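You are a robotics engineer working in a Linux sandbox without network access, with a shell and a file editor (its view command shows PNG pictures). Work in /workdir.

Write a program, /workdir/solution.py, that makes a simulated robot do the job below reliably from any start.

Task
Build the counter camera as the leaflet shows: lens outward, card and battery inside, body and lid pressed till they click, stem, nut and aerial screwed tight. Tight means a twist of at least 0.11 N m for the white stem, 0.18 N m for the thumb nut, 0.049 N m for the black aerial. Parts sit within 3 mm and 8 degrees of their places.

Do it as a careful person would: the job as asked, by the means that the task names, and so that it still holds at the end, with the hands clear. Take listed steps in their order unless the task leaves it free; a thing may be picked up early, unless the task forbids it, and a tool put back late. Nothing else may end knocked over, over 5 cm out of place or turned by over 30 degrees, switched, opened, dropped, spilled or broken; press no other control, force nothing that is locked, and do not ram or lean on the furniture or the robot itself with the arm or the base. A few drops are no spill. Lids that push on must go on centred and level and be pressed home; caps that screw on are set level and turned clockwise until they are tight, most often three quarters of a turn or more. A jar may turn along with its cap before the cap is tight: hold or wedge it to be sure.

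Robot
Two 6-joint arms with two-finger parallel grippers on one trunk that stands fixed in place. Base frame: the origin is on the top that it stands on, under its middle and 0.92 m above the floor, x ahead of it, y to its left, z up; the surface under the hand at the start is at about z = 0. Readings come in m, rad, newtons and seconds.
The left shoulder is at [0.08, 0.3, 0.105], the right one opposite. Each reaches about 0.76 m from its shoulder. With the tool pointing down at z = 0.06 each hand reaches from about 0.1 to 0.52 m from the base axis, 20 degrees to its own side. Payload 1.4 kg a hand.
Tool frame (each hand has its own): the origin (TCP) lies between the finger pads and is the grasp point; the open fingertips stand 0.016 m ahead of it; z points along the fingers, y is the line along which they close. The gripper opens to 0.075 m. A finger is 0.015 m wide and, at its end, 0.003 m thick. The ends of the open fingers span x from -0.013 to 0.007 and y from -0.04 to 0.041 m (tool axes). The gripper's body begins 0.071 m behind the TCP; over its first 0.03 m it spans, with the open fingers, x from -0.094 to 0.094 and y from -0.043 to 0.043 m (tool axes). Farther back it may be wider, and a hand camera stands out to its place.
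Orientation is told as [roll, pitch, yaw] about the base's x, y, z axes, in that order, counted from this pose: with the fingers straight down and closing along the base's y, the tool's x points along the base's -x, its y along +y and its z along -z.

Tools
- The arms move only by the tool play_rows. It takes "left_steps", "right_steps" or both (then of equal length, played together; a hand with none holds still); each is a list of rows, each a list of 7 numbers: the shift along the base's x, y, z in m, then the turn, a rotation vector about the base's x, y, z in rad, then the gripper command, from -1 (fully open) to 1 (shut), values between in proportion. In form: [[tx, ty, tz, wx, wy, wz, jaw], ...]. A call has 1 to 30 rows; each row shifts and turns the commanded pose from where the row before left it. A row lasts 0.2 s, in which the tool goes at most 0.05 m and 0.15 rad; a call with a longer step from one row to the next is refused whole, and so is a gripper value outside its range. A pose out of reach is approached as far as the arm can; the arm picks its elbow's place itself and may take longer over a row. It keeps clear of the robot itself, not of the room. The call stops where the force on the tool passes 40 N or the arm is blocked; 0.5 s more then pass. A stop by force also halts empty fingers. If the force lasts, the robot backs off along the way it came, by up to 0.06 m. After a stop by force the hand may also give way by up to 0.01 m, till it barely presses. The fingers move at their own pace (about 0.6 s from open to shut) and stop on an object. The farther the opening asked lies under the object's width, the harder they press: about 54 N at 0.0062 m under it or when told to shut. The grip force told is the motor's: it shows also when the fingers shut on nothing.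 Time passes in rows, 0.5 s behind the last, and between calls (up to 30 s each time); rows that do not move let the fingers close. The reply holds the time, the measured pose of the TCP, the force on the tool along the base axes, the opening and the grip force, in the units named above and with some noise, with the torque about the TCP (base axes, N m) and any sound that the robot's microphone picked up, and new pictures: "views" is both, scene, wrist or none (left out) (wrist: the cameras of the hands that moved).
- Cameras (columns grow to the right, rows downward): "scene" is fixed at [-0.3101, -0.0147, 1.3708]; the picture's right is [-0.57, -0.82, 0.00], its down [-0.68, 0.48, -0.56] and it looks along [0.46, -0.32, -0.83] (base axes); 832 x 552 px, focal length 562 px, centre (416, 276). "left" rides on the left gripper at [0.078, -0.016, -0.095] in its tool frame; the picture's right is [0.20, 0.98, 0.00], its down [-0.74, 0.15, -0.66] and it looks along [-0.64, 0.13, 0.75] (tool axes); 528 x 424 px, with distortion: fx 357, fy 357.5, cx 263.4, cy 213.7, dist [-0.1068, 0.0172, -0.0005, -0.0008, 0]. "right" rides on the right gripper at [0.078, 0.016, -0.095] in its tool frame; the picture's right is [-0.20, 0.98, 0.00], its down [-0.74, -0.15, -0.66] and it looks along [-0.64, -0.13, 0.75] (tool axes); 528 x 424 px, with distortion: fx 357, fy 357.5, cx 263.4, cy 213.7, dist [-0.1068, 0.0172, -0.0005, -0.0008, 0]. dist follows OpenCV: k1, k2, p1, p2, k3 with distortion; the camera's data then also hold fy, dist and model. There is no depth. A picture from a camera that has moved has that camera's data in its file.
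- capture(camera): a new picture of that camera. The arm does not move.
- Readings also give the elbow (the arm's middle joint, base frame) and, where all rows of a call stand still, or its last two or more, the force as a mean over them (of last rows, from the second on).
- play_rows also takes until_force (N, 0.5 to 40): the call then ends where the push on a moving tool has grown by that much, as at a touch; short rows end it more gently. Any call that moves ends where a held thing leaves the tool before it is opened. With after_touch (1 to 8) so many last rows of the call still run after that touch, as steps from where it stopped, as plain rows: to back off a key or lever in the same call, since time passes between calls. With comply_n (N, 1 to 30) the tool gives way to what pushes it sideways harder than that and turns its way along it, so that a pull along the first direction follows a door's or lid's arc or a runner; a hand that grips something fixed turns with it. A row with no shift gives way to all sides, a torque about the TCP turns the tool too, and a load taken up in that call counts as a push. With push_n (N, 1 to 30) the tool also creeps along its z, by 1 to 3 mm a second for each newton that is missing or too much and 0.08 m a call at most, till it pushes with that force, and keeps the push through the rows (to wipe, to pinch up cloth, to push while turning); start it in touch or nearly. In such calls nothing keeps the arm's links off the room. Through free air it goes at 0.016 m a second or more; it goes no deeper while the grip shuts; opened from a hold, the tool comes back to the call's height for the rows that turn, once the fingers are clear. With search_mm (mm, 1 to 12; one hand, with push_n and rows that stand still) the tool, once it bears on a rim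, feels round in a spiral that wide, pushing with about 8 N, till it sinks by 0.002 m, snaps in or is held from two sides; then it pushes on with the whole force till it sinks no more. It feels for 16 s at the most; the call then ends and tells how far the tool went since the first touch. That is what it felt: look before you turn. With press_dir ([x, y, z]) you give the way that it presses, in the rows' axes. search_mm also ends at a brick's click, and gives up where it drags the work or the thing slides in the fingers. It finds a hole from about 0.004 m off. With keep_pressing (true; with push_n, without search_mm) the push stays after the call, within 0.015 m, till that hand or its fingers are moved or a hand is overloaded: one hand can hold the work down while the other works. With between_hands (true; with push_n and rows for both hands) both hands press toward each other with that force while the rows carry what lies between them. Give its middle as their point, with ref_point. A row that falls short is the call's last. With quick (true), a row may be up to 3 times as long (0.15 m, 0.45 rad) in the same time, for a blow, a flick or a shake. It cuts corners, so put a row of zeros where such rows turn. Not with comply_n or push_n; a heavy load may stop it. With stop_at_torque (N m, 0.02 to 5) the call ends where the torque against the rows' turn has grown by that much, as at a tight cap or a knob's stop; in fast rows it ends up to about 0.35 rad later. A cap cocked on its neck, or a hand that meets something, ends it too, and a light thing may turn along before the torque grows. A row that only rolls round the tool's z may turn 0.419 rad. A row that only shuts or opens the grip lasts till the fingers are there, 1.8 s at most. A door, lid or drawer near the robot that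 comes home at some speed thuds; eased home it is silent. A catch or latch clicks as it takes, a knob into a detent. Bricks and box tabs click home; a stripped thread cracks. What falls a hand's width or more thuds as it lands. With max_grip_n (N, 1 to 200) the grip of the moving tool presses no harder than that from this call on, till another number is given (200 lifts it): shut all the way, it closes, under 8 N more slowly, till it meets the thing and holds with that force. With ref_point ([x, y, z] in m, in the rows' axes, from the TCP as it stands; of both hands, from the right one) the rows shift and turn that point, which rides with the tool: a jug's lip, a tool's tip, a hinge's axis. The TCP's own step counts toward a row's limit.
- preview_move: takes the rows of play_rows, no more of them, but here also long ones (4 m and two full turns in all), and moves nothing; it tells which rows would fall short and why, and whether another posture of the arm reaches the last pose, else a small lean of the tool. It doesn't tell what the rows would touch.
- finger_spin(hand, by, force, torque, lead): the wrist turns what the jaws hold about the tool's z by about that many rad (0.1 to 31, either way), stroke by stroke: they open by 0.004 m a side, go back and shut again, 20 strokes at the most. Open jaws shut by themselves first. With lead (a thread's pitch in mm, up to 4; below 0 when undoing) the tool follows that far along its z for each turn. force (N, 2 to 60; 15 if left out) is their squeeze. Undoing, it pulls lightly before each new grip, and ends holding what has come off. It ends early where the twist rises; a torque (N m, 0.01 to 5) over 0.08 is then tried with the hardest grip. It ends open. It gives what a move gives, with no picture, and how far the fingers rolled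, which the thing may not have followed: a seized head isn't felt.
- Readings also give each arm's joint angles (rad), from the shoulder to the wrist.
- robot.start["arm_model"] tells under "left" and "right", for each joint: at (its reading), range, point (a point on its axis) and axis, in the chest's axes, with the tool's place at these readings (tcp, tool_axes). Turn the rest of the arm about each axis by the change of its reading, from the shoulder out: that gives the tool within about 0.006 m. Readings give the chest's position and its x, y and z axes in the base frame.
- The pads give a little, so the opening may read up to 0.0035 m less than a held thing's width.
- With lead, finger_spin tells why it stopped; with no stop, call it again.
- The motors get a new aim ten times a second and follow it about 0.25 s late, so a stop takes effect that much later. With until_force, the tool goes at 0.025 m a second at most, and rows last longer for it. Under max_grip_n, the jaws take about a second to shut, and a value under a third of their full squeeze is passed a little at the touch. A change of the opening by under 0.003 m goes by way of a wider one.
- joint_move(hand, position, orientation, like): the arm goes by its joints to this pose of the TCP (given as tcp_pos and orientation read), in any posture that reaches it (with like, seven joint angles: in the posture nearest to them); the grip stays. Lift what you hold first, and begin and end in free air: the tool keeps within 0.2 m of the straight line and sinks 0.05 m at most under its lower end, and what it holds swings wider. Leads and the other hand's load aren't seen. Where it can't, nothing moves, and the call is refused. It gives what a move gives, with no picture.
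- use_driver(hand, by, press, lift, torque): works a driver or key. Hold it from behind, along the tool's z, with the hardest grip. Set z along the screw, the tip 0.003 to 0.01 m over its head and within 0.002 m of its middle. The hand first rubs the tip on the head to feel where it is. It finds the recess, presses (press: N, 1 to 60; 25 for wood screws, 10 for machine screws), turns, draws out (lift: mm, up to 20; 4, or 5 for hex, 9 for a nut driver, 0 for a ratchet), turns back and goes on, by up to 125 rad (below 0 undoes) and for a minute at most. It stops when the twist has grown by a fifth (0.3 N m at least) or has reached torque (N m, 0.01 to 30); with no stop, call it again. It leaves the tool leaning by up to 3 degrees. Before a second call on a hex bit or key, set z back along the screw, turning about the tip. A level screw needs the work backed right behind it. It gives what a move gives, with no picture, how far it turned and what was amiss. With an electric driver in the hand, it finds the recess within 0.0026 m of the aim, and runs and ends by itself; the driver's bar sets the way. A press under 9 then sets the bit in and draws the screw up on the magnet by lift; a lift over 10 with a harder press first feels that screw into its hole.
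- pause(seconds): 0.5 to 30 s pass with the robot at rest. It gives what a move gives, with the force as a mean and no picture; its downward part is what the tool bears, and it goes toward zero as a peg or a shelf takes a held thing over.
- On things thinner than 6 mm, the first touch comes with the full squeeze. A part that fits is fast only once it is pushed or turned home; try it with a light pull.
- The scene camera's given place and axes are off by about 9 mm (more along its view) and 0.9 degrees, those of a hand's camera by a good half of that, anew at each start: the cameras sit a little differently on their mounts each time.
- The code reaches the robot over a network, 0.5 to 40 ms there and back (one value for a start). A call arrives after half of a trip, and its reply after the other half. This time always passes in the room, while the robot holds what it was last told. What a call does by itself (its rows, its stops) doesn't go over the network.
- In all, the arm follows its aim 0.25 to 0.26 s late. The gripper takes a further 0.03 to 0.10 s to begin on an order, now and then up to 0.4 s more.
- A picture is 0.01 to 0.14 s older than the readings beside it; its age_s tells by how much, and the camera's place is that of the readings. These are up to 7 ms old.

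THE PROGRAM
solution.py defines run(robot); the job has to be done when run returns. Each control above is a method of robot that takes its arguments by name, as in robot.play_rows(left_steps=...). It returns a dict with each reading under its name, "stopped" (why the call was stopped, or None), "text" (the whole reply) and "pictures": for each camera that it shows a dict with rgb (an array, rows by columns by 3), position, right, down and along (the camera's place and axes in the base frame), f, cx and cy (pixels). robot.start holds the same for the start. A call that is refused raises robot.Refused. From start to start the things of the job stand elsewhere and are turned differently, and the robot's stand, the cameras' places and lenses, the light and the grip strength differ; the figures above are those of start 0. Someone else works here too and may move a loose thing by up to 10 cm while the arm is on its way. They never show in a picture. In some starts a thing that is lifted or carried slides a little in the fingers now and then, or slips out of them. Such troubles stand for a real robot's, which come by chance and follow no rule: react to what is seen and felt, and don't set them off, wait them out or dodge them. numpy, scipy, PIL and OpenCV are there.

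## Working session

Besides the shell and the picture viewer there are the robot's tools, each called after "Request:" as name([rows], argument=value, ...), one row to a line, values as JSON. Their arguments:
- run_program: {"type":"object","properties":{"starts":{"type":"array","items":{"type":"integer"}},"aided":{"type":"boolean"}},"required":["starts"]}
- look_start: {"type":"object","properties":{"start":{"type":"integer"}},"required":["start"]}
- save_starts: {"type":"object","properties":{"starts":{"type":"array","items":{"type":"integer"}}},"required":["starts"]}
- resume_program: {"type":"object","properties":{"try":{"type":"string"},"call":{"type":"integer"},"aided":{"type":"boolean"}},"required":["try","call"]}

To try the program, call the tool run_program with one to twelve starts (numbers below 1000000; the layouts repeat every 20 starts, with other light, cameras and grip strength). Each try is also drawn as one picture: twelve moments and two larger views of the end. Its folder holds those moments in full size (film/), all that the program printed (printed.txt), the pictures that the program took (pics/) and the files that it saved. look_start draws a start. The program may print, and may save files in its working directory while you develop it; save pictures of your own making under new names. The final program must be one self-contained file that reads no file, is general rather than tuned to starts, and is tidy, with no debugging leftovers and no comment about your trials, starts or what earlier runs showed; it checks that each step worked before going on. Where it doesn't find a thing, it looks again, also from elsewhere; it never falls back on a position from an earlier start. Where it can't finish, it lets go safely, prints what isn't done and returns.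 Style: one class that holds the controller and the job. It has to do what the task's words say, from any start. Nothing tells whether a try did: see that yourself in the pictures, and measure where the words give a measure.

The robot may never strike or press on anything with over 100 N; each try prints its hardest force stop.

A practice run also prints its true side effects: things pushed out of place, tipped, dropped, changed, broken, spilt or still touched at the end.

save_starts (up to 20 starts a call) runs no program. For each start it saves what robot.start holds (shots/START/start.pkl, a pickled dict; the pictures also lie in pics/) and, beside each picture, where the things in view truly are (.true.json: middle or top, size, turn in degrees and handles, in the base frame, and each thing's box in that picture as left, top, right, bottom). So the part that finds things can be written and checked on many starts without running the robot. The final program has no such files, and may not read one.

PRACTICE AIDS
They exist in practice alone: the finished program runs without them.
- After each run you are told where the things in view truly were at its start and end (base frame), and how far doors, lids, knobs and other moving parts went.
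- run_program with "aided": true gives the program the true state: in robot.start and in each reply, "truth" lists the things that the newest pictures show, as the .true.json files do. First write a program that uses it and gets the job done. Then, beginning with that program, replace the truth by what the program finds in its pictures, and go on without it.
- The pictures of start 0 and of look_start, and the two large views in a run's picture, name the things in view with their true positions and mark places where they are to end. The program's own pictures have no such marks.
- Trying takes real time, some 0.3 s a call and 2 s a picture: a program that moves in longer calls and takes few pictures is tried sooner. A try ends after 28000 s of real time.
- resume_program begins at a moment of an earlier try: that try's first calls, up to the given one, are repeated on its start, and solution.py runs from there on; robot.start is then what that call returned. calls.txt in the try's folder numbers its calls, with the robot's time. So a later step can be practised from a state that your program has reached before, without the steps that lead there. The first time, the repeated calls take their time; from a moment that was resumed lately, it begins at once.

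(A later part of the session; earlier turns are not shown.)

```bash
cd /workdir && cat src/c_motion.py src/d_plan.py
```

```text
    def look(self, *hands, searching=False):
        """Corrects the belief by a picture from each hand; tells for the things in sight whether they are borne out."""
        seen = {}
        for hand in hands:
            pic = self.snap(hand)
            fits = self.study(hand, pic)
            seen.update({name: fit.good for name, fit in fits.items()
                         if (fit.good or fit.count > 30) and not seen.get(name)})
            if searching:
                self.search(hand, pic, fits)
        return seen

    def snap(self, hand):
        return picture(self.call('capture', camera=hand)['pictures'][hand])

    # ------------------------------------------------------------ room

    def riders(self, name):
        """A thing and all that is mounted on it."""
        return [name] + [rider for other in self.known if self.parent[other] == name for rider in self.riders(other)]

    def load(self, hand):
        """Points on all that a hand carries, in its tool frame."""
        return np.vstack([np.zeros((0, 3))] + [place(self.relation(name, hand)[0], SHAPES[name].skin)
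                                               for name in self.riders(hand)[1:]])

    def surroundings(self, hand=None, without=()):
        """Shapes and poses of all that stands on the counter, less what the hand carries."""
        skipped = (self.riders(hand) if hand else []) + list(without)
        return [(SHAPES[name], self.where(name)) for name in self.known if name not in skipped] + self.zones

    def room(self, hand, q, width=None, load=None, things=None):
        """The least clearance at each posture, for the fingers with their load and for the arm."""
        arm = self.arms[hand]
        tool, balls = self.posture(hand, np.reshape(q, (-1, 6)))
        skin = np.vstack([fingers(round(width or arm.width, 3)).skin, self.load(hand) if load is None else load])
        points = np.concatenate([balls, place(tool, skin)], 1)
        free = points[..., 2].copy()
        for form, frame in self.surroundings(hand) if things is None else things:
            free = np.minimum(free, distances(form, frame, points))
        count = len(arm.radii)
        gripper = slice(count - len(GRIPPER), count)
        upper_arm = norm(balls[:, gripper, None] - balls[:, None, :3], axis=-1) - arm.radii[:3] + 10 * MM
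        free[:, gripper] = np.minimum(free[:, gripper], upper_arm.min(-1))
        return free[:, count:].min(1), (free[:, :count] - arm.radii).min(1)

    def is_sound(self, hand, q):
        """Which postures keep the wrist from locking, and lie well off those that the robot has refused."""
        away = norm(q[..., None, :] - self.arms[hand].refused, axis=-1)
        return (np.abs(q[..., 4] - np.pi / 2) < 1.22) & (away > .3).all(-1)

    def cover(self, hand, q, width=None):
        """Balls that cover an arm with its fingers and load at each posture."""
        arm = self.arms[hand]
        tool, balls = self.posture(hand, np.reshape(q, (-1, 6)))
        skin = np.vstack([fingers(round(width or arm.width, 3)).skin[::9], self.load(hand)[::12]])
        return np.concatenate([balls, place(tool, skin)], 1), np.r_[arm.radii, np.full(len(skin), 8 * MM)]

    def apart(self, hand, q, width=None):
        """The clearance at each posture from the other arm and from the postures that it has claimed."""
        mate = self.arms[OTHER[hand]]
        points, radii = self.cover(hand, q, width)
        free = np.full(len(points), np.inf)
        others, sizes = self.cover(OTHER[hand], np.vstack([mate.q, mate.claim]))
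        for centres in others:
            gaps = cdist(points.reshape(-1, 3), centres) - sizes
            free = np.minimum(free, (gaps.min(1).reshape(len(points), -1) - radii).min(1))
        return free - 8 * MM

    def claim(self, hand, postures):
        """Keeps the other arm out of the postures in which a hand is about to work."""
        arm, mate = self.arms[hand], OTHER[hand]
        self.arms[mate].claim, arm.claim = np.zeros((2, 0, 6))
        if self.apart(hand, postures, OPEN).min() < 30 * MM:
            self.park(mate)
        arm.claim = np.reshape(postures, (-1, 6))

    def between(self, start, end, step=.05):
        count = int(np.abs(end - start).max() / step) + 1
        return start + np.outer(np.arange(1, count + 1) / count, end - start)

    def route(self, hand, goal):
        """Postures to pass on a free way to the goal, high over the counter; None if there is none."""
        arm, things = self.arms[hand], self.surroundings(hand)
        ends, load = np.array([arm.q, goal]), self.load(hand)
        load = np.vstack([load, load[::2] - SAG * self.where(hand)[2, :3]])

        def free(q):
            return np.min([*self.room(hand, q, arm.width, load, things), self.apart(hand, q)], axis=0)

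        places, slack = self.posture(hand, ends)[0][:, :3, 3], free(ends) - 1.5 * MM

        def passable(q):
            tool = self.posture(hand, q)[0]
            away = norm(tool[:, None, :3, 3] - places, axis=2)
            needed = np.minimum((slack + .15 * away).min(1), 16 * MM)
            aside = norm(tool[:, None, :2, 3] - places[:, :2], axis=2)
            high = np.minimum((places[:, 2] + .8 * aside - 10 * MM).min(1), .12)
            return (free(q) > needed) & (tool[:, 2, 3] > high)

        def clear(start, end):
            stretch = (end - start) * min(1, .15 / np.abs(end - start).max().clip(MM))
            legs = (start, end, .05), (start, start + stretch, .015), (end - stretch, end, .015)
            return all(passable(self.between(*leg)).all() for leg in legs)

        if clear(*ends):
            return [goal]
        raised = self.posture(hand, ends)[0][:, None] + lifted(np.linspace(.02, .12, 4)) - np.eye(4)
        above = self.joints_for(hand, raised, ends[:, None])[0].reshape(-1, 6)
        mixes = ends[0] + self.random.random((300, 1)) * (ends[1] - ends[0])
        scatter = self.random.normal(size=(300, 6)) * (.3, .35, .35, .4, .4, .5) * np.linspace(.3, 1.5, 300)[:, None]
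        stops = np.vstack([above, mixes + scatter - (0, .15, .1, .1, 0, 0), REST])
        stops = stops.clip(arm.limits[0] + .08, arm.limits[1] - .08)
        stops = stops[passable(stops)]
        nodes = np.vstack([ends, stops])
        lengths = norm((nodes[:, None] - nodes) * (1.5, 1.5, 1.2, .8, .6, .4), axis=2) + .1
        checked = set()
        for _ in range(250):
            before = shortest_path(lengths, indices=0, return_predecessors=True)[1]
            way = [1]
            while way[-1] > 0:
                way.append(before[way[-1]])
            if way[-1] < 0:
                break
            blocked = next((leg for leg in zip(way, way[1:])
                            if leg not in checked and not (clear(*nodes[list(leg)]) and not checked.add(leg))), None)
            if blocked is None:
                return list(nodes[way[-2::-1]])
            lengths[blocked] = lengths[blocked[::-1]] = np.inf
        return None

    # ------------------------------------------------------------ moving

    def call(self, tool, **arguments):
        reply = getattr(self.robot, tool)(**arguments)
        if 'left_tcp_pos' in reply:
            self.take_readings(reply)
            sounds = ' '.join(re.findall(r'heard: (.*)', reply['text']))
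            self.latches += sounds.count('snap') - sounds.count('pop')
        return reply

    def rows(self, hand, postures):
        """Rows that take the commanded pose through the postures, and the pose where they end."""
        arm = self.arms[hand]
        poses = np.concatenate([[arm.aim], self.chain(hand, np.array(postures) + arm.trim).tool])
        turns = rotvec(poses[1:] @ inv(poses[:-1]))
        shifts = np.diff(poses[:, :3, 3], axis=0)
        parts = np.ceil(np.maximum(norm(shifts, axis=1) / .049, norm(turns, axis=1) / .148)).clip(1).astype(int)
        rows = np.c_[shifts / parts[:, None], turns / parts[:, None], np.full(len(parts), 1 - 2 * arm.jaw / OPEN)]
        return np.repeat(rows, parts, axis=0), poses[-1]

    def play(self, hand, postures, **options):
        """Moves through the postures; tells whether the arm got to the end."""
        arm = self.arms[hand]
        rows, arm.aim = self.rows(hand, postures)
        for first in range(0, len(rows), 30):
            reply = self.call('play_rows', **{hand + '_steps': rows[first:first + 30].tolist()}, **options)
            if re.search('commanded pose|out of reach', reply['text']):
                arm.aim, arm.trim, arm.tied = self.read_pose(hand), np.zeros(6), False
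                if 'out of reach' in reply['text']:
                    arm.refused = np.vstack([arm.refused, postures[-1]])
                if arm.holds and 'left the tool' in reply['text']:
                    self.lose(hand)
                return False
        return True

    def commanded(self, hand):
        arm = self.arms[hand]
        return self.ideal_joints(hand, arm.aim, arm.q)[0] - arm.trim

    def travel(self, hand, goal, jaw=None):
        """Takes the arm to a posture by a free way; the other arm makes room if need be, unless it is at work."""
        arm = self.arms[hand]
        way = self.route(hand, goal)
        if way is None and not len(self.arms[OTHER[hand]].claim) and self.park(OTHER[hand]):
            way = self.route(hand, goal)
        if way is None:
            return False
        arm.trim = np.zeros(6)
        postures, start = [], self.commanded(hand)
        for end in way:
            fine = np.vstack([start, self.between(start, end, .02)])
            tools = self.chain(hand, fine).tool
            steps = np.abs(gap(tools[:-1], tools[1:]))
            pace = np.maximum(norm(steps[:, :3], axis=1) / .04, norm(steps[:, 3:], axis=1) / .135).max() * len(steps)
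            count = int(pace) + 2
            postures += list(start + np.outer(np.r_[(np.arange(1, count) - .4) / (count - .8), 1], end - start))
            start = end
        if not self.play(hand, postures + [goal]):
            return False
        if not arm.tied:
            self.tie(hand)
        return bool(arm.holds) or jaw in (None, arm.jaw) or self.set_jaw(hand, jaw)

    def tie(self, hand):
        """Makes the commanded pose, which a stop leaves a little uncertain, a known one again."""
        arm = self.arms[hand]
        turn = Rotation.from_matrix((arm.aim @ FINGERS_DOWN)[:3, :3]).as_euler('xyz')
        with contextlib.suppress(self.robot.Refused):
            self.call('joint_move', hand=hand, position=arm.aim[:3, 3].tolist(), orientation=turn.tolist(),
                      like=self.reply[hand + '_joint angles'])
            arm.tied = True

    def park(self, hand):
        """Takes an arm out of the way; tells whether it had to move for that."""
        arm = self.arms[hand]
        arm.claim = np.zeros((0, 6))
        if norm(arm.q - REST) < .1 or self.route(hand, REST) is None:
            return False
        return self.travel(hand, REST)

    def line(self, hand, target, step=10 * MM, **options):
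        """Moves the tool straight to a true pose, or as far as it reaches; tells whether it got there."""
        start = self.commanded(hand)
        begin = self.posture(hand, start)[0]
        way = gap(begin, target)
        count = int(max(norm(way[:3]) / step, norm(way[3:]) / .1)) + 1
        shares = np.arange(1, count + 1)[:, None] / count
        postures, margins = self.joints_for(hand, begin @ pose(shares * way[:3], shares * way[3:]), start)
        reached, (low, high) = np.cumprod(margins > -.5) > 0, self.arms[hand].limits
        return reached[0] and self.play(hand, postures[reached].clip(low + .02, high - .02), **options) and reached[-1]

    def settle(self, hand, target, point=PAD, tolerance=.8 * MM, tries=5):
        """Nudges the command till the readings put a point of the tool where the target has it."""
        arm = self.arms[hand]
        goal = self.joints_for(hand, target, arm.q)[0]
        for _ in range(tries):
            miss = place(self.where(hand), point[None]) - place(target, point[None])
            if norm(miss * (1, 1, .5)) < tolerance and norm(gap(self.where(hand), target)[3:]) < .02:
                return True
            arm.trim = (self.commanded(hand) + arm.trim - goal + .9 * (goal - arm.q)).clip(-.02, .02)
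            self.play(hand, [goal])
        return False

    def bear(self, hand, posture, force, point=PAD):
        """Leans the soft arm from a posture so that a point of the tool bears straight down with that force."""
        now = self.chain(hand, posture)
        levers = np.cross(now.axes, place(now.tool, point[None])[0] - now.points)[:, 2]
        self.arms[hand].trim = np.zeros(6)
        self.play(hand, self.between(self.commanded(hand), posture - force * levers / STIFFNESS, .012))

    def ascend(self, hand, height):
        """Raises the tool straight up, and makes up for what it falls short."""
        target = lifted(height) @ self.where(hand)
        self.line(hand, target)
        short = target[2, 3] - self.where(hand)[2, 3]
        if short > 4 * MM:
            self.line(hand, lifted(short) @ target)

    def set_jaw(self, hand, width, **options):
        self.arms[hand].jaw = min(width, OPEN)
        return self.play(hand, [self.commanded(hand)], **options)

    def wake(self):
        """Raises both hands from where they start and takes them aside."""
        for hand in SIDE:
            self.line(hand, lifted(28 * MM) @ self.where(hand))
            self.play(hand, list(self.between(self.commanded(hand), REST, .06)))
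            self.tie(hand)

    # ------------------------------------------------------------ viewpoints

    def viewpoints(self, hand, point, distance, elevation, rows=(70, 150), count=900):
        """Postures with room around them from which a hand's camera sees a point."""
        draw = self.random.uniform
        up, about = draw(*elevation, count) * DEG, draw(-np.pi, np.pi, count)
        sight = np.c_[np.cos(up) * np.cos(about), np.cos(up) * np.sin(about), -np.sin(up)]
        ray = rays(self.lens, np.c_[draw(230, 300, count), draw(*rows, count)])
        axis = np.cross(ray, sight)
        aimed = pose(turn=unit(axis) * np.arctan2(norm(axis, axis=1), (ray * sight).sum(1))[:, None])
        cameras = pose(point - sight * draw(*distance, (count, 1)), sight * draw(-np.pi, np.pi, (count, 1))) @ aimed
        tools = cameras @ inv(self.value[hand, 'camera'])
        q, margins = self.joints_for(hand, tools)
        kept = np.flatnonzero((margins > .08) & self.is_sound(hand, q) & (tools[:, 2, 3] > .1))
        if len(kept):
            kept = kept[np.min([*self.room(hand, q[kept], OPEN), self.apart(hand, q[kept], OPEN)], axis=0) > 22 * MM]
        return q[kept], cameras[kept]

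    def view(self, hand, name, crossed):
        """Goes to where a camera best sees a part at its seat, across the present line of sight of a hand's camera."""
        arm, seat = self.arms[hand], SEATS[name]
        point = place(self.seat(name), np.array([[*GRIPS[name].at[:2], seat.entry]]) * MM)[0]
        blind = unit((self.where((crossed, 'camera'))[:3, 3] - point) * (1, 1, .2))
        postures, cameras = self.viewpoints(hand, point, (.13, .33), (8, 65), (40, 190), 4000)
        screens, back = self.screens(hand), self.where((hand, 'camera'))
        about = adjoint(inv(self.where(name)) @ pose(point))
        sight = cameras[:, :3, 3] - point
        crossing = norm(np.cross(unit(sight), blind), axis=1)
        order = np.argsort(norm(sight, axis=1) / .1 - 2 * crossing + .3 * norm(postures - arm.q, axis=1))[:30]
        worth = []
        for q, camera in zip(postures[order], cameras[order]):
            change = inv(camera) @ back
            planes = {key: p if key == hand else moved_planes(p, change, 0) for key, p in screens[0].items()}
            moved = planes, np.c_[place(change, screens[1][:, :3]), screens[1][:, 3]]
            blur = np.zeros((6, 6))
            for thing in (name, seat.on):
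                seen = outline(self.lens, SHAPES[thing], inv(camera) @ self.where(thing), self.screen_for(thing, moved))
                rows = seen.rows[seen.rim] @ adjoint(inv(self.where(thing)) @ self.where(name)) @ about
                blur += inv(rows.T @ rows + np.diag(1 / np.square([4e-3] * 3 + [.05] * 3)))
            own = blind @ self.where(name)[:3, :3]
            worth.append(-np.log(own @ blur[:3, :3] @ own + .1 * blur[:3, :3].trace()) - .15 * norm(q - arm.q))
        return any(self.travel(hand, postures[order[k]], OPEN) for k in np.argsort(worth)[::-1][:3])

    def glance(self, interest):
        """Looks from where a free hand sees most of the counter's cells of interest; returns the cells seen."""
        options = []
        for hand, arm in self.arms.items():
            points = self.random.choice(COUNTER, 1500, p=interest / interest.sum())
            mate = self.arms[OTHER[hand]]
            balls = self.posture(OTHER[hand], mate.q)[1]
            for q, camera in list(zip(*self.viewpoints(hand, points, (.24, .36), (45, 85), count=len(points))))[:60]:
                cells = place(inv(camera), COUNTER)
                seen = (np.abs(project(self.lens, cells) - (264, 125)) < (215, 85)).all(1) & (norm(cells, axis=1) < .4)
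                seen[seen] = ~behind_balls(cells[seen], np.c_[place(inv(camera), balls), mate.radii])
                way = norm(q - arm.q)
                if way > .2:
                    options.append((interest @ seen / (2 + way) * (.2 if arm.holds else 1), hand, q, seen))
        for _, hand, q, seen in sorted(options, key=lambda option: -option[0])[:4]:
            if self.travel(hand, q, OPEN):
                self.look(hand, searching=True)
                return seen
        for hand in SIDE:
            self.park(hand)
        return np.zeros(len(COUNTER), bool)

    def find(self, *names):
        """Looks around, first near their last places, till two pictures agree on where each of these things is."""
        unseen = np.ones(len(COUNTER))
        for _ in range(30 + 4 * len(names)):
            missing = [name for name in names if self.trust[self.root(name)] < 2]
            if not missing:
                return
            interest = unseen * (1 if any(map(self.is_lost, missing)) else 1e-3)
            for name in set(missing) & set(self.known):
                away = distances(SHAPES[name], self.where(name), COUNTER)
                near = away < away.min() + 15 * MM
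                interest += 8 * unseen * (away < .11) if self.is_lost(name) else 40 * near / near.sum() * unseen ** .3
            for arm in self.arms.values():
                arm.claim = np.zeros((0, 6))
            unseen[self.glance(interest)] *= .25
        raise RuntimeError('found no ' + ' and no '.join(missing))

    def survey(self):
        """Finds all things of the job, keeping high over the counter till their places are known."""
        with contextlib.suppress(RuntimeError):
            self.find(*SHAPES)
        self.find('leaflet', 'foot', *SEATS)
        edge = min(place(self.where(name), SHAPES[name].corners)[:, 1].min() for name in SEATS) - 30 * MM
        self.zones = [(zone, np.eye(4)) for zone in KEEP_OUT] + [(GOODS, pose(min(edge, -.28) * Y))]

    # ------------------------------------------------------------ planning

    def ease(self, hand, tools, widths, things, load=np.zeros((0, 3))):
        """How well each column of tool poses suits a hand with its jaws so wide; below 0: not at all."""
        q, margins = self.joints_for(hand, tools)
        ease = np.minimum(margins.min(0) - .05, .25) / .25
        ease[~self.is_sound(hand, q).all(0)] = -1
        widths = np.broadcast_to(widths, ease.shape)
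        for width in np.unique(widths):
            chosen = np.flatnonzero((ease > 0) & (widths == width))
            if len(chosen):
                tips, arm = self.room(hand, q[:, chosen], min(width, OPEN), load, things)
                free = np.minimum((tips + 2 * MM) / (4 * MM), arm / (12 * MM)).reshape(len(tools), -1).min(0)
                ease[chosen] = np.minimum(ease[chosen], free - .4)
        return ease

    def pick_ease(self, hand, name, frame, things):
        """How well each grip suits a part that lies at a pose."""
        ways = grips(name)
        tools = lifted(np.array([0, HOVER, max(HOVER + SAG, clearing(name))]))[:, None] @ frame @ ways.tools
        return self.ease(hand, tools, ways.widths + 2 * GAPE, things)

    def seat_ease(self, hand, name, frame, things):
        """How well each grip suits for taking a part down to its seat, in the best of its turns."""
        ways, seat = grips(name), SEATS[name]
        rises = np.array([seat.drop * MM, max(seat.hover * MM, seat.drop * MM + clearing(name))])
        ease = self.ease(hand, frame @ lifted(rises)[:, None] @ ways.tools, ways.widths + GAPE, things)
        alike = np.abs(wrapped(ways.yaws[:, None] - ways.yaws, seat.period * DEG)) < 1e-3
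        alike &= (ways.pitches[:, None] == ways.pitches) & ~ways.spare[:, None] & ~ways.spare
        return np.where(alike, ease, -1).max(1)

    def stroke_plan(self, name):
        """The hand and the tool poses, in clockwise order, for the longest stroke around a part on its seat."""
        ways, things, plans = grips(name), self.surroundings(without=[name]), []
        over = clearing(name)
        tools = pose(self.seat(name)[:3, 3]) @ lifted(np.array([0, 5 * MM, over]))[:, None] @ ways.tools
        for hand in SIDE:
            ease, access = (self.ease(hand, poses, ways.widths + 2 * GAPE, things) for poses in (tools[:2], tools[2:]))
            for pitch in np.unique(ways.pitches):
                ring = np.tile(np.flatnonzero(ways.pitches == pitch)[::-1], 2)
                for first, length in itertools.product(range(len(ALL_ROUND)), range(3, 11)):
                    run = ring[first:first + length]
                    if ease[run].min() > .2 and access[run].max() > 0:
                        worth = np.log(length) + .3 * ease[run].min() + .1 * ease[run].mean() - pitch
                        plans.append(Record(hand=hand, tools=ways.tools[run], over=over, door=access[run].argmax(),
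                                            worth=worth))
        require(plans, f'no hand has room to turn the {name}')
        return max(plans, key=lambda plan: plan.worth)

    def bearing_worth(self, bearing, lying):
        """How well the rest of the job goes with the arm pointing that way; lying tells how the parts can be taken."""
        frames = {'foot': pose(self.where('foot')[:3, 3], bearing * Z)}
        stand, worth = self.surroundings(without=SEATS), 0
        for name, seat in SEATS.items():
            frames[name] = frames[seat.on] @ pose(np.multiply(seat.at, MM))
            if name in lying:
                later = list(SEATS)[list(SEATS).index(name) + 1:]
                things = stand + [(SHAPES[other], self.where(other)) for other in later]
                seated = np.array([self.seat_ease(hand, name, frames[name], things) for hand in SIDE])
                direct, relayed = (np.where(ease > 0, ease - grips(name).costs, -4).max()
                                   for ease in (np.minimum(seated, lying[name]), seated))
                aside = norm(self.where(name)[:2, 3] - frames['arm'][:2, 3] + .03 * frames['arm'][:2, 1])
                worth += max(direct, relayed - (4 if name == 'card' else .7)) - (name != 'arm') * max(0, 3 - aside / .033)
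            stand = stand + [(SHAPES[name], frames[name])]
        return worth

    def choose_bearing(self):
        """Turns the frame of the round stem, and with it all later seats, the way that suits best with room to spare."""
        lying = {name: [self.pick_ease(hand, name, self.where(name), self.surroundings(without=[name])) for hand in SIDE]
                 for name in SEATS if name not in ('stem', 'nut')}
        bearings = np.arange(24) * 15 * DEG
        worth = np.array([self.bearing_worth(bearing, lying) for bearing in bearings])
        worth = sum(weight * np.roll(worth, shift) for shift, weight in ((-1, .4), (0, 1), (1, .8), (2, .3)))
        self.turn_frame('stem', bearings[worth.argmax()] - heading(self.where('stem')))

    def turn_frame(self, name, angle):
        """Takes the frame of a symmetric thing to be turned about its axis."""
        self.value[name] = self.value[name] @ yawed(angle)

    def transfer_plan(self, name):
        """The hand and grip to take a part with, and a place to set it down on the way if it needs one."""
        things, costs = self.surroundings(without=[name]), grips(name).costs
        lying = np.array([self.pick_ease(hand, name, self.where(name), things) for hand in SIDE])
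        seated = np.array([self.seat_ease(hand, name, self.seat(name), things) for hand in SIDE])

        def best(first, second):
            ease = np.minimum(first, second)
            worth = np.where(ease > 0, ease - costs, -9)
            side, choice = np.unravel_index(worth.argmax(), worth.shape)
            return Record(hand=list(SIDE)[side], choice=choice, worth=worth.max(), relay=None)

        plans = [best(lying, seated)]
        if plans[0].worth < .1 and name != 'card':
            for spot in self.free_spots(name, things):
                relay = np.array([self.pick_ease(hand, name, spot, things) for hand in SIDE])
                plan = best(lying, relay)
                plan.relay, plan.worth = spot, min(plan.worth, best(relay, seated).worth) - .7
                plans.append(plan)
        plan = max(plans, key=lambda plan: plan.worth)
        if plan.worth < -5:
            self.distrust(name, f'no hand gets the {name} to its seat')
        return plan

    def easiest(self, tools, widths, things, costs):
        """The hand and the index of the tool pose that is easiest to come down to from above."""
        tools = lifted(np.array([0, HOVER, 2.5 * HOVER]))[:, None] @ tools
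        ease = np.array([self.ease(hand, tools, widths, things) for hand in SIDE])
        require(ease.max() > 0, 'no hand has room to get there')
        way = np.array([norm(gap(self.where(hand), tools[0])[:, 3:], axis=1) for hand in SIDE])
        side, choice = np.unravel_index(np.where(ease > 0, ease - costs - .05 * way, -9).argmax(), ease.shape)
        return list(SIDE)[side], choice

    def free_spots(self, name, things, count=40):
        """Poses on the bare counter, in reach of the arms, where a part has room around it."""
        spots = np.c_[self.random.uniform((.17, -.17), (.45, .35), (600, 2)), np.zeros(600)]
        columns = spots[:, None] + np.outer([5, 40, 100, 150], MM * Z)
        free = np.min([distances(form, frame, columns).min(1) for form, frame in things], axis=0)
        spots = spots[np.argsort(-np.minimum(free - SHAPES[name].radius, 40 * MM), kind='stable')[:count]]
        return pose(spots, np.outer(self.random.uniform(0, 2 * np.pi, count), Z))

    def seat(self, name):
        """The pose of a part that sits in its place."""
        return self.where(SEATS[name].on) @ pose(np.multiply(SEATS[name].at, MM))
```

```bash
cd /workdir && cat src/b_find.py; cat devx.py
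```

```text
    # ------------------------------------------------------------ finding

    def is_lost(self, name):
        return self.trust.get(self.root(name), 1) <= 0

    def distrust(self, name, complaint):
        """Breaks off a step, and sees to it that a thing is looked for again before the next try."""
        self.trust[self.root(name)] = min(self.trust[self.root(name)], 1)
        raise RuntimeError(complaint)

    def balance(self, hand, pic, screens):
        """Tells a picture's tints against those of the bare counter."""
        bare = self.unhidden(pic, place(inv(self.where((hand, 'camera'))), COUNTER), screens)
        samples = self.arms[hand].counter_tints
        if len(bare) > 25:
            samples.append(np.median(sample(pic.tints, project(pic, bare)), axis=0))
        pic.tints -= np.median(samples[-1 if len(bare) > 80 else -5:] or pic.tints.reshape(-1, 3), axis=0)

    def unhidden(self, pic, points, screens, name=None):
        points, screen = points[in_view(pic, points)], self.screen_for(name, screens)
        return points[~behind_solids(points, screen.planes).any(1) & ~behind_balls(points, screen.balls)]

    def colour_check(self, name, pic, frame, screens):
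        """What share of a thing would show at a pose in camera axes, and how much of that has its colour."""
        points = self.unhidden(pic, place(frame, SHAPES[name].inner), screens, name)
        match = likeness(name, sample(pic.tints, project(pic, points))).mean() if len(points) else 0
        return len(points) / len(SHAPES[name].inner), match

    def review(self, hand, pic, fits, screens):
        """Raises the trust in the places of things that a picture bears out, and lowers it for those it belies."""
        for name in self.known:
            if self.parent[name] is not None or name == 'leaflet':
                continue
            needed = .55 if self.trust[name] >= 2 else RECOGNISED
            if any(fits[rider].good and fits[rider].quality > needed for rider in self.riders(name) if rider in fits):
                self.trust[name] = min(max(self.trust[name], 0) + 1, 4)
            elif name in fits:
                shown, match = self.colour_check(name, pic, self.relation(name, (hand, 'camera'))[0], screens)
                if shown > .4 and (self.trust[name] < 2 or fits[name].quality < .45):
                    self.trust[name] -= 4 if match < .12 else 1

    def settled(self, name):
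        """The things whose places stand firm while this one is searched for."""
        return [other for other in self.known if other not in (name, RIVALS.get(name)) and not self.is_lost(other)]

    def explained(self, name, hand, pic):
        """The pixels that show the fingers or a settled thing."""
        back = inv(self.where((hand, 'camera')))
        mask = silhouette(pic, self.form(hand), back @ self.where(hand))
        mask[int(.87 * len(mask)):] = True
        for other in self.settled(name):
            covered = silhouette(pic, SHAPES[other], back @ self.where(other))
            mask[covered] |= likeness(other, pic.tints[covered]) > .3
        return mask

    def may_stand(self, name, frames):
        """Which poses of a thing lie on a free part of the counter."""
        middles = place(frames, SHAPES[name].middle[None])[..., 0, :]
        free = (np.abs(middles[..., 1]) < .55) & (middles[..., 0] > .03) & (middles[..., 0] < .6)
        for other in self.settled(name):
            if other != 'board' and (name, other) != ('card', 'block'):
                free &= distances(SHAPES[other], self.where(other), middles) > 0
        return free

    def evidence(self, name, pic, explained):
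        """For each pixel, how much it speaks for a thing: a patch of its colour, not much larger than it is."""
        match = likeness(name, pic.tints) * ~explained
        size = int(SHAPES[name].radius * pic.focal[0] / (150 * MM))
        match = cv2.morphologyEx(match, cv2.MORPH_CLOSE, np.ones((min(size // 5 + 1, 31),) * 2))
        around = cv2.blur(match, (2 * size, 2 * size), borderType=cv2.BORDER_CONSTANT) * (size < 200)
        return np.where(explained, np.maximum(match - .3, 0), match - .3 - .8 * around)

    def guesses(self, name, hand, pic):
        """A few poses on the counter at which a thing would cover a patch of its own colour."""
        form, camera, draw = SHAPES[name], self.where((hand, 'camera')), self.random
        evidence = self.evidence(name, pic, self.explained(name, hand, pic))
        pixels = np.argwhere(evidence > .1)[:, ::-1]
        if len(pixels) < 30:
            return []

        def score(frames):
            points = place(inv(camera) @ frames, form.inner).reshape(-1, len(form.inner), 3)
            values = sample(evidence, project(pic, points))[..., 0] * in_view(pic, points)
            return np.where(self.may_stand(name, frames), values.mean(1).reshape(frames.shape[:-2]), -1)

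        count = 4000
        frames = yawed(draw.uniform(0, 2 * np.pi, count)) @ draw.choice(self.rests(name), count)
        anchors = place(frames, draw.choice(form.inner, (count, 1)))[:, 0]
        sight = rays(pic, draw.choice(pixels, count)) @ camera[:3, :3].T
        lengths = (anchors[:, 2] - camera[2, 3]) / np.minimum(sight[:, 2], -1e-6)
        frames[:, :3, 3] += camera[:3, 3] + sight * lengths[:, None] - anchors
        frames = frames[(lengths > .08) & (lengths < .45) & self.may_stand(name, frames)][:1500]
        if not len(frames):
            return []
        frames, seeds = frames[np.argsort(-score(frames))], []
        while len(frames) and len(seeds) < 8:
            seeds.append(frames[0])
            middles = place(frames, form.middle[None])[:, 0]
            frames = frames[norm(middles - middles[0], axis=1) > .6 * form.girth]
        seeds = np.array(seeds)
        for scale in form.girth * np.array([.2, .15, .1, .06, .04, .02]):
            dx, dy, dz = draw.normal(size=(3, len(seeds), 40, 1)) * scale * (np.arange(40) > 0)[:, None]
            middles = place(seeds, form.middle[None])
            trials = pose(middles + dx * X + dy * Y, 1.5 * dz / form.radius * Z) @ pose(-middles) @ seeds[:, None]
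            seeds = trials[np.arange(len(seeds)), score(trials).argmax(1)]
        scores, kept = score(seeds), []
        for k in np.argsort(-scores):
            if scores[k] > .04 and all(norm(gap(seeds[k], other)[:3]) > .4 * form.girth for other in kept):
                kept.append(seeds[k])
        return kept[:3]

    def rests(self, name):
        return [np.eye(4)]

    def suppose(self, name, hand, pic, screens, guess):
        """Fits a thing to a picture in each of the turns in which it looks like a guess; returns the credible fits."""
        form, back = SHAPES[name], inv(self.where((hand, 'camera')))
        middle, fits = place(guess, form.middle[None])[0], []
        around = middle * (1, 1, 0) + yawed(spaced(0, 2 * np.pi, 24))[:, :3, 0] * (.7 * form.girth + 6 * MM)
        blue = likeness('board', sample(pic.tints, project(pic, place(back, around)))).mean()
        deviation = np.r_[(2 + 40 * form.radius,) * 2, .3, 2, 2, 150 * (name not in ROUND)]
        if name in SEATS and name != 'body' and blue > .1:
            eye = inv(back)[:3, 3]
            guess = pose((eye - middle) * (8 * MM - min(guess[2, 3], 8 * MM)) / (eye - middle)[2]) @ guess
            middle, deviation[2:5] = place(guess, form.middle[None])[0], (4, *[150 if middle[2] < 15 * MM else 20] * 2)
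        for turn in np.linspace(0, 2 * np.pi, LOOK_ALIKES.get(name, 1), endpoint=False):
            frame = pose(middle, turn * Z) @ pose(-middle) @ guess
            about = inv(frame) @ pose(middle)
            fit = self.fit(name, hand, pic, screens, guess=Record(frame=frame, spread=noise(deviation, about)))
            if fit is not None:
                fit.shown, match = self.colour_check(name, pic, fit.frame, screens)
                fit.merit = fit.quality - 5 / fit.count - .005 * fit.surprise
                fit.supposed, fit.deviation, fit.about = frame, np.r_[40, 40, deviation[2:] * (1, 1, 1, 2)], about
                if match > .25 and fit.good:
                    fits.append(fit)
        return fits

    def poll_leaflet(self, hand, pic):
        """Lets a picture's white pixels vote on the place of the leaflet, of which a picture never shows all."""
        white = cv2.morphologyEx(likeness('leaflet', pic.tints), cv2.MORPH_CLOSE, np.ones((21, 21)))[::14, ::14]
        voting = ~self.explained('leaflet', hand, pic)[::14, ::14]
        cameras = (inv(LEAFLET_PLACES @ SHEET) @ self.where((hand, 'camera'))).astype(np.float32)
        sight = cameras[:, :3, :3] @ rays(pic, 14 * np.argwhere(voting)[:, ::-1]).T.astype(np.float32)
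        lengths = -cameras[:, 2, 3:] / np.minimum(sight[:, 2], -1e-6)
        across, up = (np.abs(cameras[:, k, 3:] + lengths * sight[:, k]) for k in (0, 1))
        self.votes += ((lengths > 0) & (across < 210 * MM) & (up < 148.5 * MM)) @ (white[voting] - .3)
        if np.ptp(LEAFLET_PLACES[self.votes > self.votes.max() - 8, :2, 3], axis=0).max() < 32 * MM:
            self.believe('leaflet', None, LEAFLET_PLACES[self.votes.argmax()], (12, 12, .3, 2, 2, 50))
            self.trust['leaflet'] = 4

    def adopt(self, name, hand, fit):
        """Takes a fit to show where a thing stands; a round foot is taken to have kept its turn."""
        turn = heading(inv(fit.supposed) @ self.where(name)) if name == 'foot' else 0
        self.believe(name, None, fit.supposed, fit.deviation, fit.about)
        self.absorb(name, hand, fit)
        self.turn_frame(name, turn)
        self.trust[name] = 1

    def search_bearing(self, hand, pic):
        """Searches a picture for the way in which the arm points from the stem, with all that it carries."""
        name, before, merits = 'body' if 'body' in self.mounted else 'arm', self.value['arm'], {0: RECOGNISED - .05}
        swing = (0, 0, 0, 0, 0, 130)
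        for turn in np.arange(1, 24) * 15 * DEG:
            self.value['arm'] = yawed(turn) @ before
            fit = self.fit(name, hand, pic, self.screens(hand), self.doubts('arm', swing, BOSS))
            if fit is not None and fit.good:
                merits[turn] = fit.quality - 5 / fit.count - .005 * fit.surprise
        turn = max(merits, key=merits.get)
        self.value['arm'] = yawed(turn) @ before
        if turn:
            self.loosen('arm', swing, BOSS)
            self.study(hand, pic)

    def search(self, hand, pic, fits):
        """Searches a picture for the things whose places are not known, or whose turn it does not bear out."""
        swinging = [fits[name] for name in self.riders('arm') if name in fits and name in self.mounted]
        if swinging and not any(fit.good for fit in swinging) and not self.is_lost('foot'):
            self.search_bearing(hand, pic)
        if 'leaflet' not in self.known:
            self.poll_leaflet(hand, pic)
        for name in list(COLOURS)[1:]:
            askew = name in LOOK_ALIKES and name in fits and fits[name].quality < .8 and fits[name].count > 50
            if self.parent[name] is not None or not (self.is_lost(name) or askew):
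                continue
            planes, balls = self.screens(hand)
            screens = {key: planes[key] for key in self.settled(name) + list(SIDE)}, balls
            guesses = self.guesses(name, hand, pic) if self.is_lost(name) else [self.where(name)]
            found = [fit for guess in guesses for fit in self.suppose(name, hand, pic, screens, guess)]
            best = max(found, key=lambda fit: fit.merit, default=None)
            if best is None or best.merit < RECOGNISED - .05 or best.shown < LEAST_SHOWN.get(name, .75):
                continue
            points = place(self.where((hand, 'camera')) @ best.frame, SHAPES[name].inner)
            ousted = [other for other in (name, RIVALS.get(name))
                      if other in self.known and distances(SHAPES[other], self.where(other), points).min() < 0]
            if all(self.parent[other] is None and (self.is_lost(other) or other in fits and best.merit > fits[other].quality)
                   for other in ousted):
                for other in ousted:
                    self.known.remove(other)
                    self.trust[other] = 0
                self.adopt(name, hand, best)
"""development hooks: logging, truth, overlays, snapshots"""
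import os
os.environ.setdefault('OMP_NUM_THREADS','1');os.environ.setdefault('OPENBLAS_NUM_THREADS','1')
import sys,pickle,time,traceback,builtins
sys.path.insert(0,'/workdir')
import sol
from sol import *
cv2.setNumThreads(1)
np.set_printoptions(linewidth=220,suppress=True,precision=1)
NAMES={'round black foot':'foot','grey arm':'arm','red memory card':'card','orange battery':'battery','white stem':'stem','thumb nut':'nut','white camera body':'body','grey lid':'lid','black aerial':'aerial','blue parts board':'board','blue parts block':'block','camera leaflet':'leaflet'}
def say(*a):
    with open('log.txt','a') as f: builtins.print(*a,file=f)
def _print(*a):
    say('PRINT',*a)
    if not str(a[0]).startswith('Setback'):builtins.print(*a)
sol.print=_print
def tpose(t): return pose(t['centre'],Z*np.radians(t['yaw']))@lifted(-t['size'][2]/2)
class Dev(CameraBuilder):
    n=0;truth={};t=0;pics=True
    def call(s,tool,**k):
        try:r=super().call(tool,**k)
        except s.robot.Refused as e:
            s.n+=1;say('#%d'%s.n,'REFUSED',tool,str(e)[:200]);raise
        s.n+=1;s.t=r.get('t',s.t)
        for o in r.get('truth',[]):
            if o['name'] in NAMES:
                n=NAMES[o['name']];old=s.truth.get(n);s.truth={**s.truth,n:o}
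                if old and s.parent[n] is None and (norm(np.subtract(old['centre'],o['centre']))>.008 or abs(old['tilt']-o['tilt'])>10):say('MOVED',s.n,n,old['centre'],old['yaw'],o['centre'],o['yaw'],o['tilt'])
        if tool=='capture':return r
        extra=[l for l in r['text'].split('\n') if l.strip() and not any(l.startswith(a) for a in('t:','left_','right_','chest','left joints','right joints'))]
        hs=[h for h in SIDE if h+'_steps' in k or k.get('hand')==h]
        o={a:(round(float(b),3) if isinstance(b,float) else b) for a,b in k.items() if 'steps' not in a and a not in('hand','position','orientation','like','press_dir')}
        ex=' | '.join(extra).replace('the commanded pose is now the measured one','cm').replace('stopped in row','STOP').replace(' hand)',')')[:300]
        say('#%d'%s.n,'t%.0f'%s.t,tool[:4],*['%s n%d %s F%s M%.2f w%.1f g%.0f'%(h[0],len(k.get(h+'_steps',[])),place(s.where(h),PAD[None])[0]*1e3,np.array(r[h+'_contact_force']).round(),r[h+'_torque'][2],r[h+'_width']*1e3,r[h+'_gripper_force']) for h in hs if h+'_torque' in r],o or '',ex)
        if 'heard' in r['text']:say('HEARD',s.n,re.findall('heard: (.*)',r['text']),s.latches)
        return r
    def study(s,h,pic):
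        if s.pics:
            os.makedirs('st',exist_ok=True);pickle.dump({k:(v.astype(np.float64) if k=='cov' else v) for k,v in s.__dict__.items() if k not in('robot','lens','reply','zones')}|{'reply':{k:v for k,v in s.reply.items() if k!='pictures'}},open('st/%03d.pkl'%s.n,'wb'))
        held={a.holds:s.value[a.holds] for a in s.arms.values() if a.holds};f=super().study(h,pic)
        for k,v in held.items():
            g=gap(v,s.value[k])*1e3
            if norm(g[:3])>3.5 or norm(g[3:])>100:say('SLID',s.n,k,g)
        say('#%d'%s.n,'  look',h[0],' '.join('%s:%d/%d/%d%s'%(k[:4],v.count,v.quality*100,v.surprise,('w' if v.wide else '')+('' if v.good else '!')) for k,v in f.items()))
        if s.pics:
            im=cv2.resize(pic.rgb[...,::-1],None,fx=2,fy=2,interpolation=cv2.INTER_CUBIC);im=cv2.LUT(im,(255*(np.arange(256)/255.)**.75).astype(np.uint8))
            for k,v in f.items():
                for (a,b),hit in zip(v.seen.pixels*2+.5,v.hits):cv2.circle(im,(int(a*8),int(b*8)),9,((0,255,0) if v.good else (0,255,255)) if hit else (0,0,255),-1,cv2.LINE_AA,3)
            cv2.imwrite('ov_%03d.jpg'%s.n,im[::-1,::-1],[1,75])
        return f
    def adopt(s,name,hand,fit):
        super().adopt(name,hand,fit);say('ADOPT',s.n,s.tell(name),'merit %.2f'%fit.merit)
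    def tell(s,k):
        T=s.where(k);o=s.truth.get(k);c=place(T,SHAPES[k].middle[None]*(0,0,1))[0]
        return '%s %s y%.0f t%.0f'%(k,(c*1e3).round().astype(int),heading(T)/DEG,np.arccos(min(T[2,2],1))/DEG)+(' | true %s %s %s'%([round(v*1e3) for v in o['centre']],o['yaw'],o['tilt']) if o else '')
    def snapshot(s,tag):
        pickle.dump({k:v for k,v in s.__dict__.items() if k!='robot' and k!='lens'},open('snap_%s.pkl'%tag,'wb'));say('=== snapshot',tag,'call',s.n,'t%.0f'%s.t,'cpu%.0f'%time.process_time())
    @classmethod
    def restore(c,robot,path):
        s=c.__new__(c);s.__dict__.update(pickle.load(open(path,'rb')));s.robot=robot
        s.lens=picture(pickle.load(open('/workdir/shots/0/start.pkl','rb'))['pictures']['left']);return s
    def survey(s):
        super().survey()
        for k in s.known:say('   ',s.tell(k),'trust',s.trust[k])
    def assemble(s,name):
        s.snapshot(name);super().assemble(name);say('DONE',s.tell(name),'rise %.1f'%(s.rise(name)*1e3),s.yaws())
    def yaws(s):
        y={k:s.truth.get(k,{}).get('yaw',0) for k in SHAPES};w=lambda a,b:'%s-%s %.0f'%(a,b,wrapped(y[a]-y[b],360))
        return 'foot %.0f '%y['foot']+' '.join(w(a,b) for a,b in(('stem','foot'),('arm','stem'),('nut','stem'),('aerial','body')) if a in s.mounted)
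    def secure(s):
        s.snapshot('secure');super().secure();say('BEARINGS',np.array(s.bearings)/DEG);say('FINAL',s.yaws())
    def tap(s,name):
        say('TAP',s.n,name);super().tap(name)
    def swing_back(s):
        say('SWING',s.n,np.array(s.bearings)/DEG);super().swing_back()
    def poll_leaflet(s,h,pic):
        super().poll_leaflet(h,pic)
        if 'leaflet' in s.known:say('ADOPT',s.n,s.tell('leaflet'))
    def rearm(s,name,height):
        say('REARM',s.n,name,height);super().rearm(name,height)
    def choose_bearing(s):
        super().choose_bearing();say('bearing %.0f'%(heading(s.where('stem'))/DEG))
    def pick(s,h,name,k):
        g=grips(name);say('PICK',s.n,h,name,'yaw %.0f pitch %.0f'%(g.yaws[k]/DEG,g.pitches[k]/DEG));super().pick(h,name,k)
    def feel_in(s,h,a):
        n=s.arms[h].holds;m=gap(s.seat(n),s.where(n))*1e3;k=s.n;r=super().feel_in(h,a);say('FEEL',k,n,m,r,s.n-k,'->',gap(s.seat(n),s.where(n))[:3]*1e3);return r
    def stroke(s,name,plan,q):
        r=super().stroke(name,plan,q);say('stroke',s.n,name,len(plan.tools),r,'sq%.0f rise %.1f'%(q,s.rise(name)*1e3),'foot',s.truth.get('foot',{}).get('yaw'));return r
    def back_off(s):
        s.snapshot('back%d'%s.n);super().back_off()
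    def carry_on(s):
        try:
            for name in SEATS:
                if name not in s.done:s.assemble(name)
            s.persist(s.secure);_print('The camera is built.')
        except RuntimeError as e:_print('Giving up',e,s.done)
        s.stand_back()
def guard(f):
    def run(robot):
        try:f(robot)
        except BaseException:say(traceback.format_exc());builtins.print('EXC',traceback.format_exc()[-300:])
    return run
def resume(robot,run,n,cls=None):
    import glob
    s=(cls or Dev).restore(robot,sorted(glob.glob(f'/workdir/runs/{run}/snap_*.pkl'))[0]);s.__dict__.update(pickle.load(open(f'/workdir/runs/{run}/st/{n:03d}.pkl','rb')));return s
```

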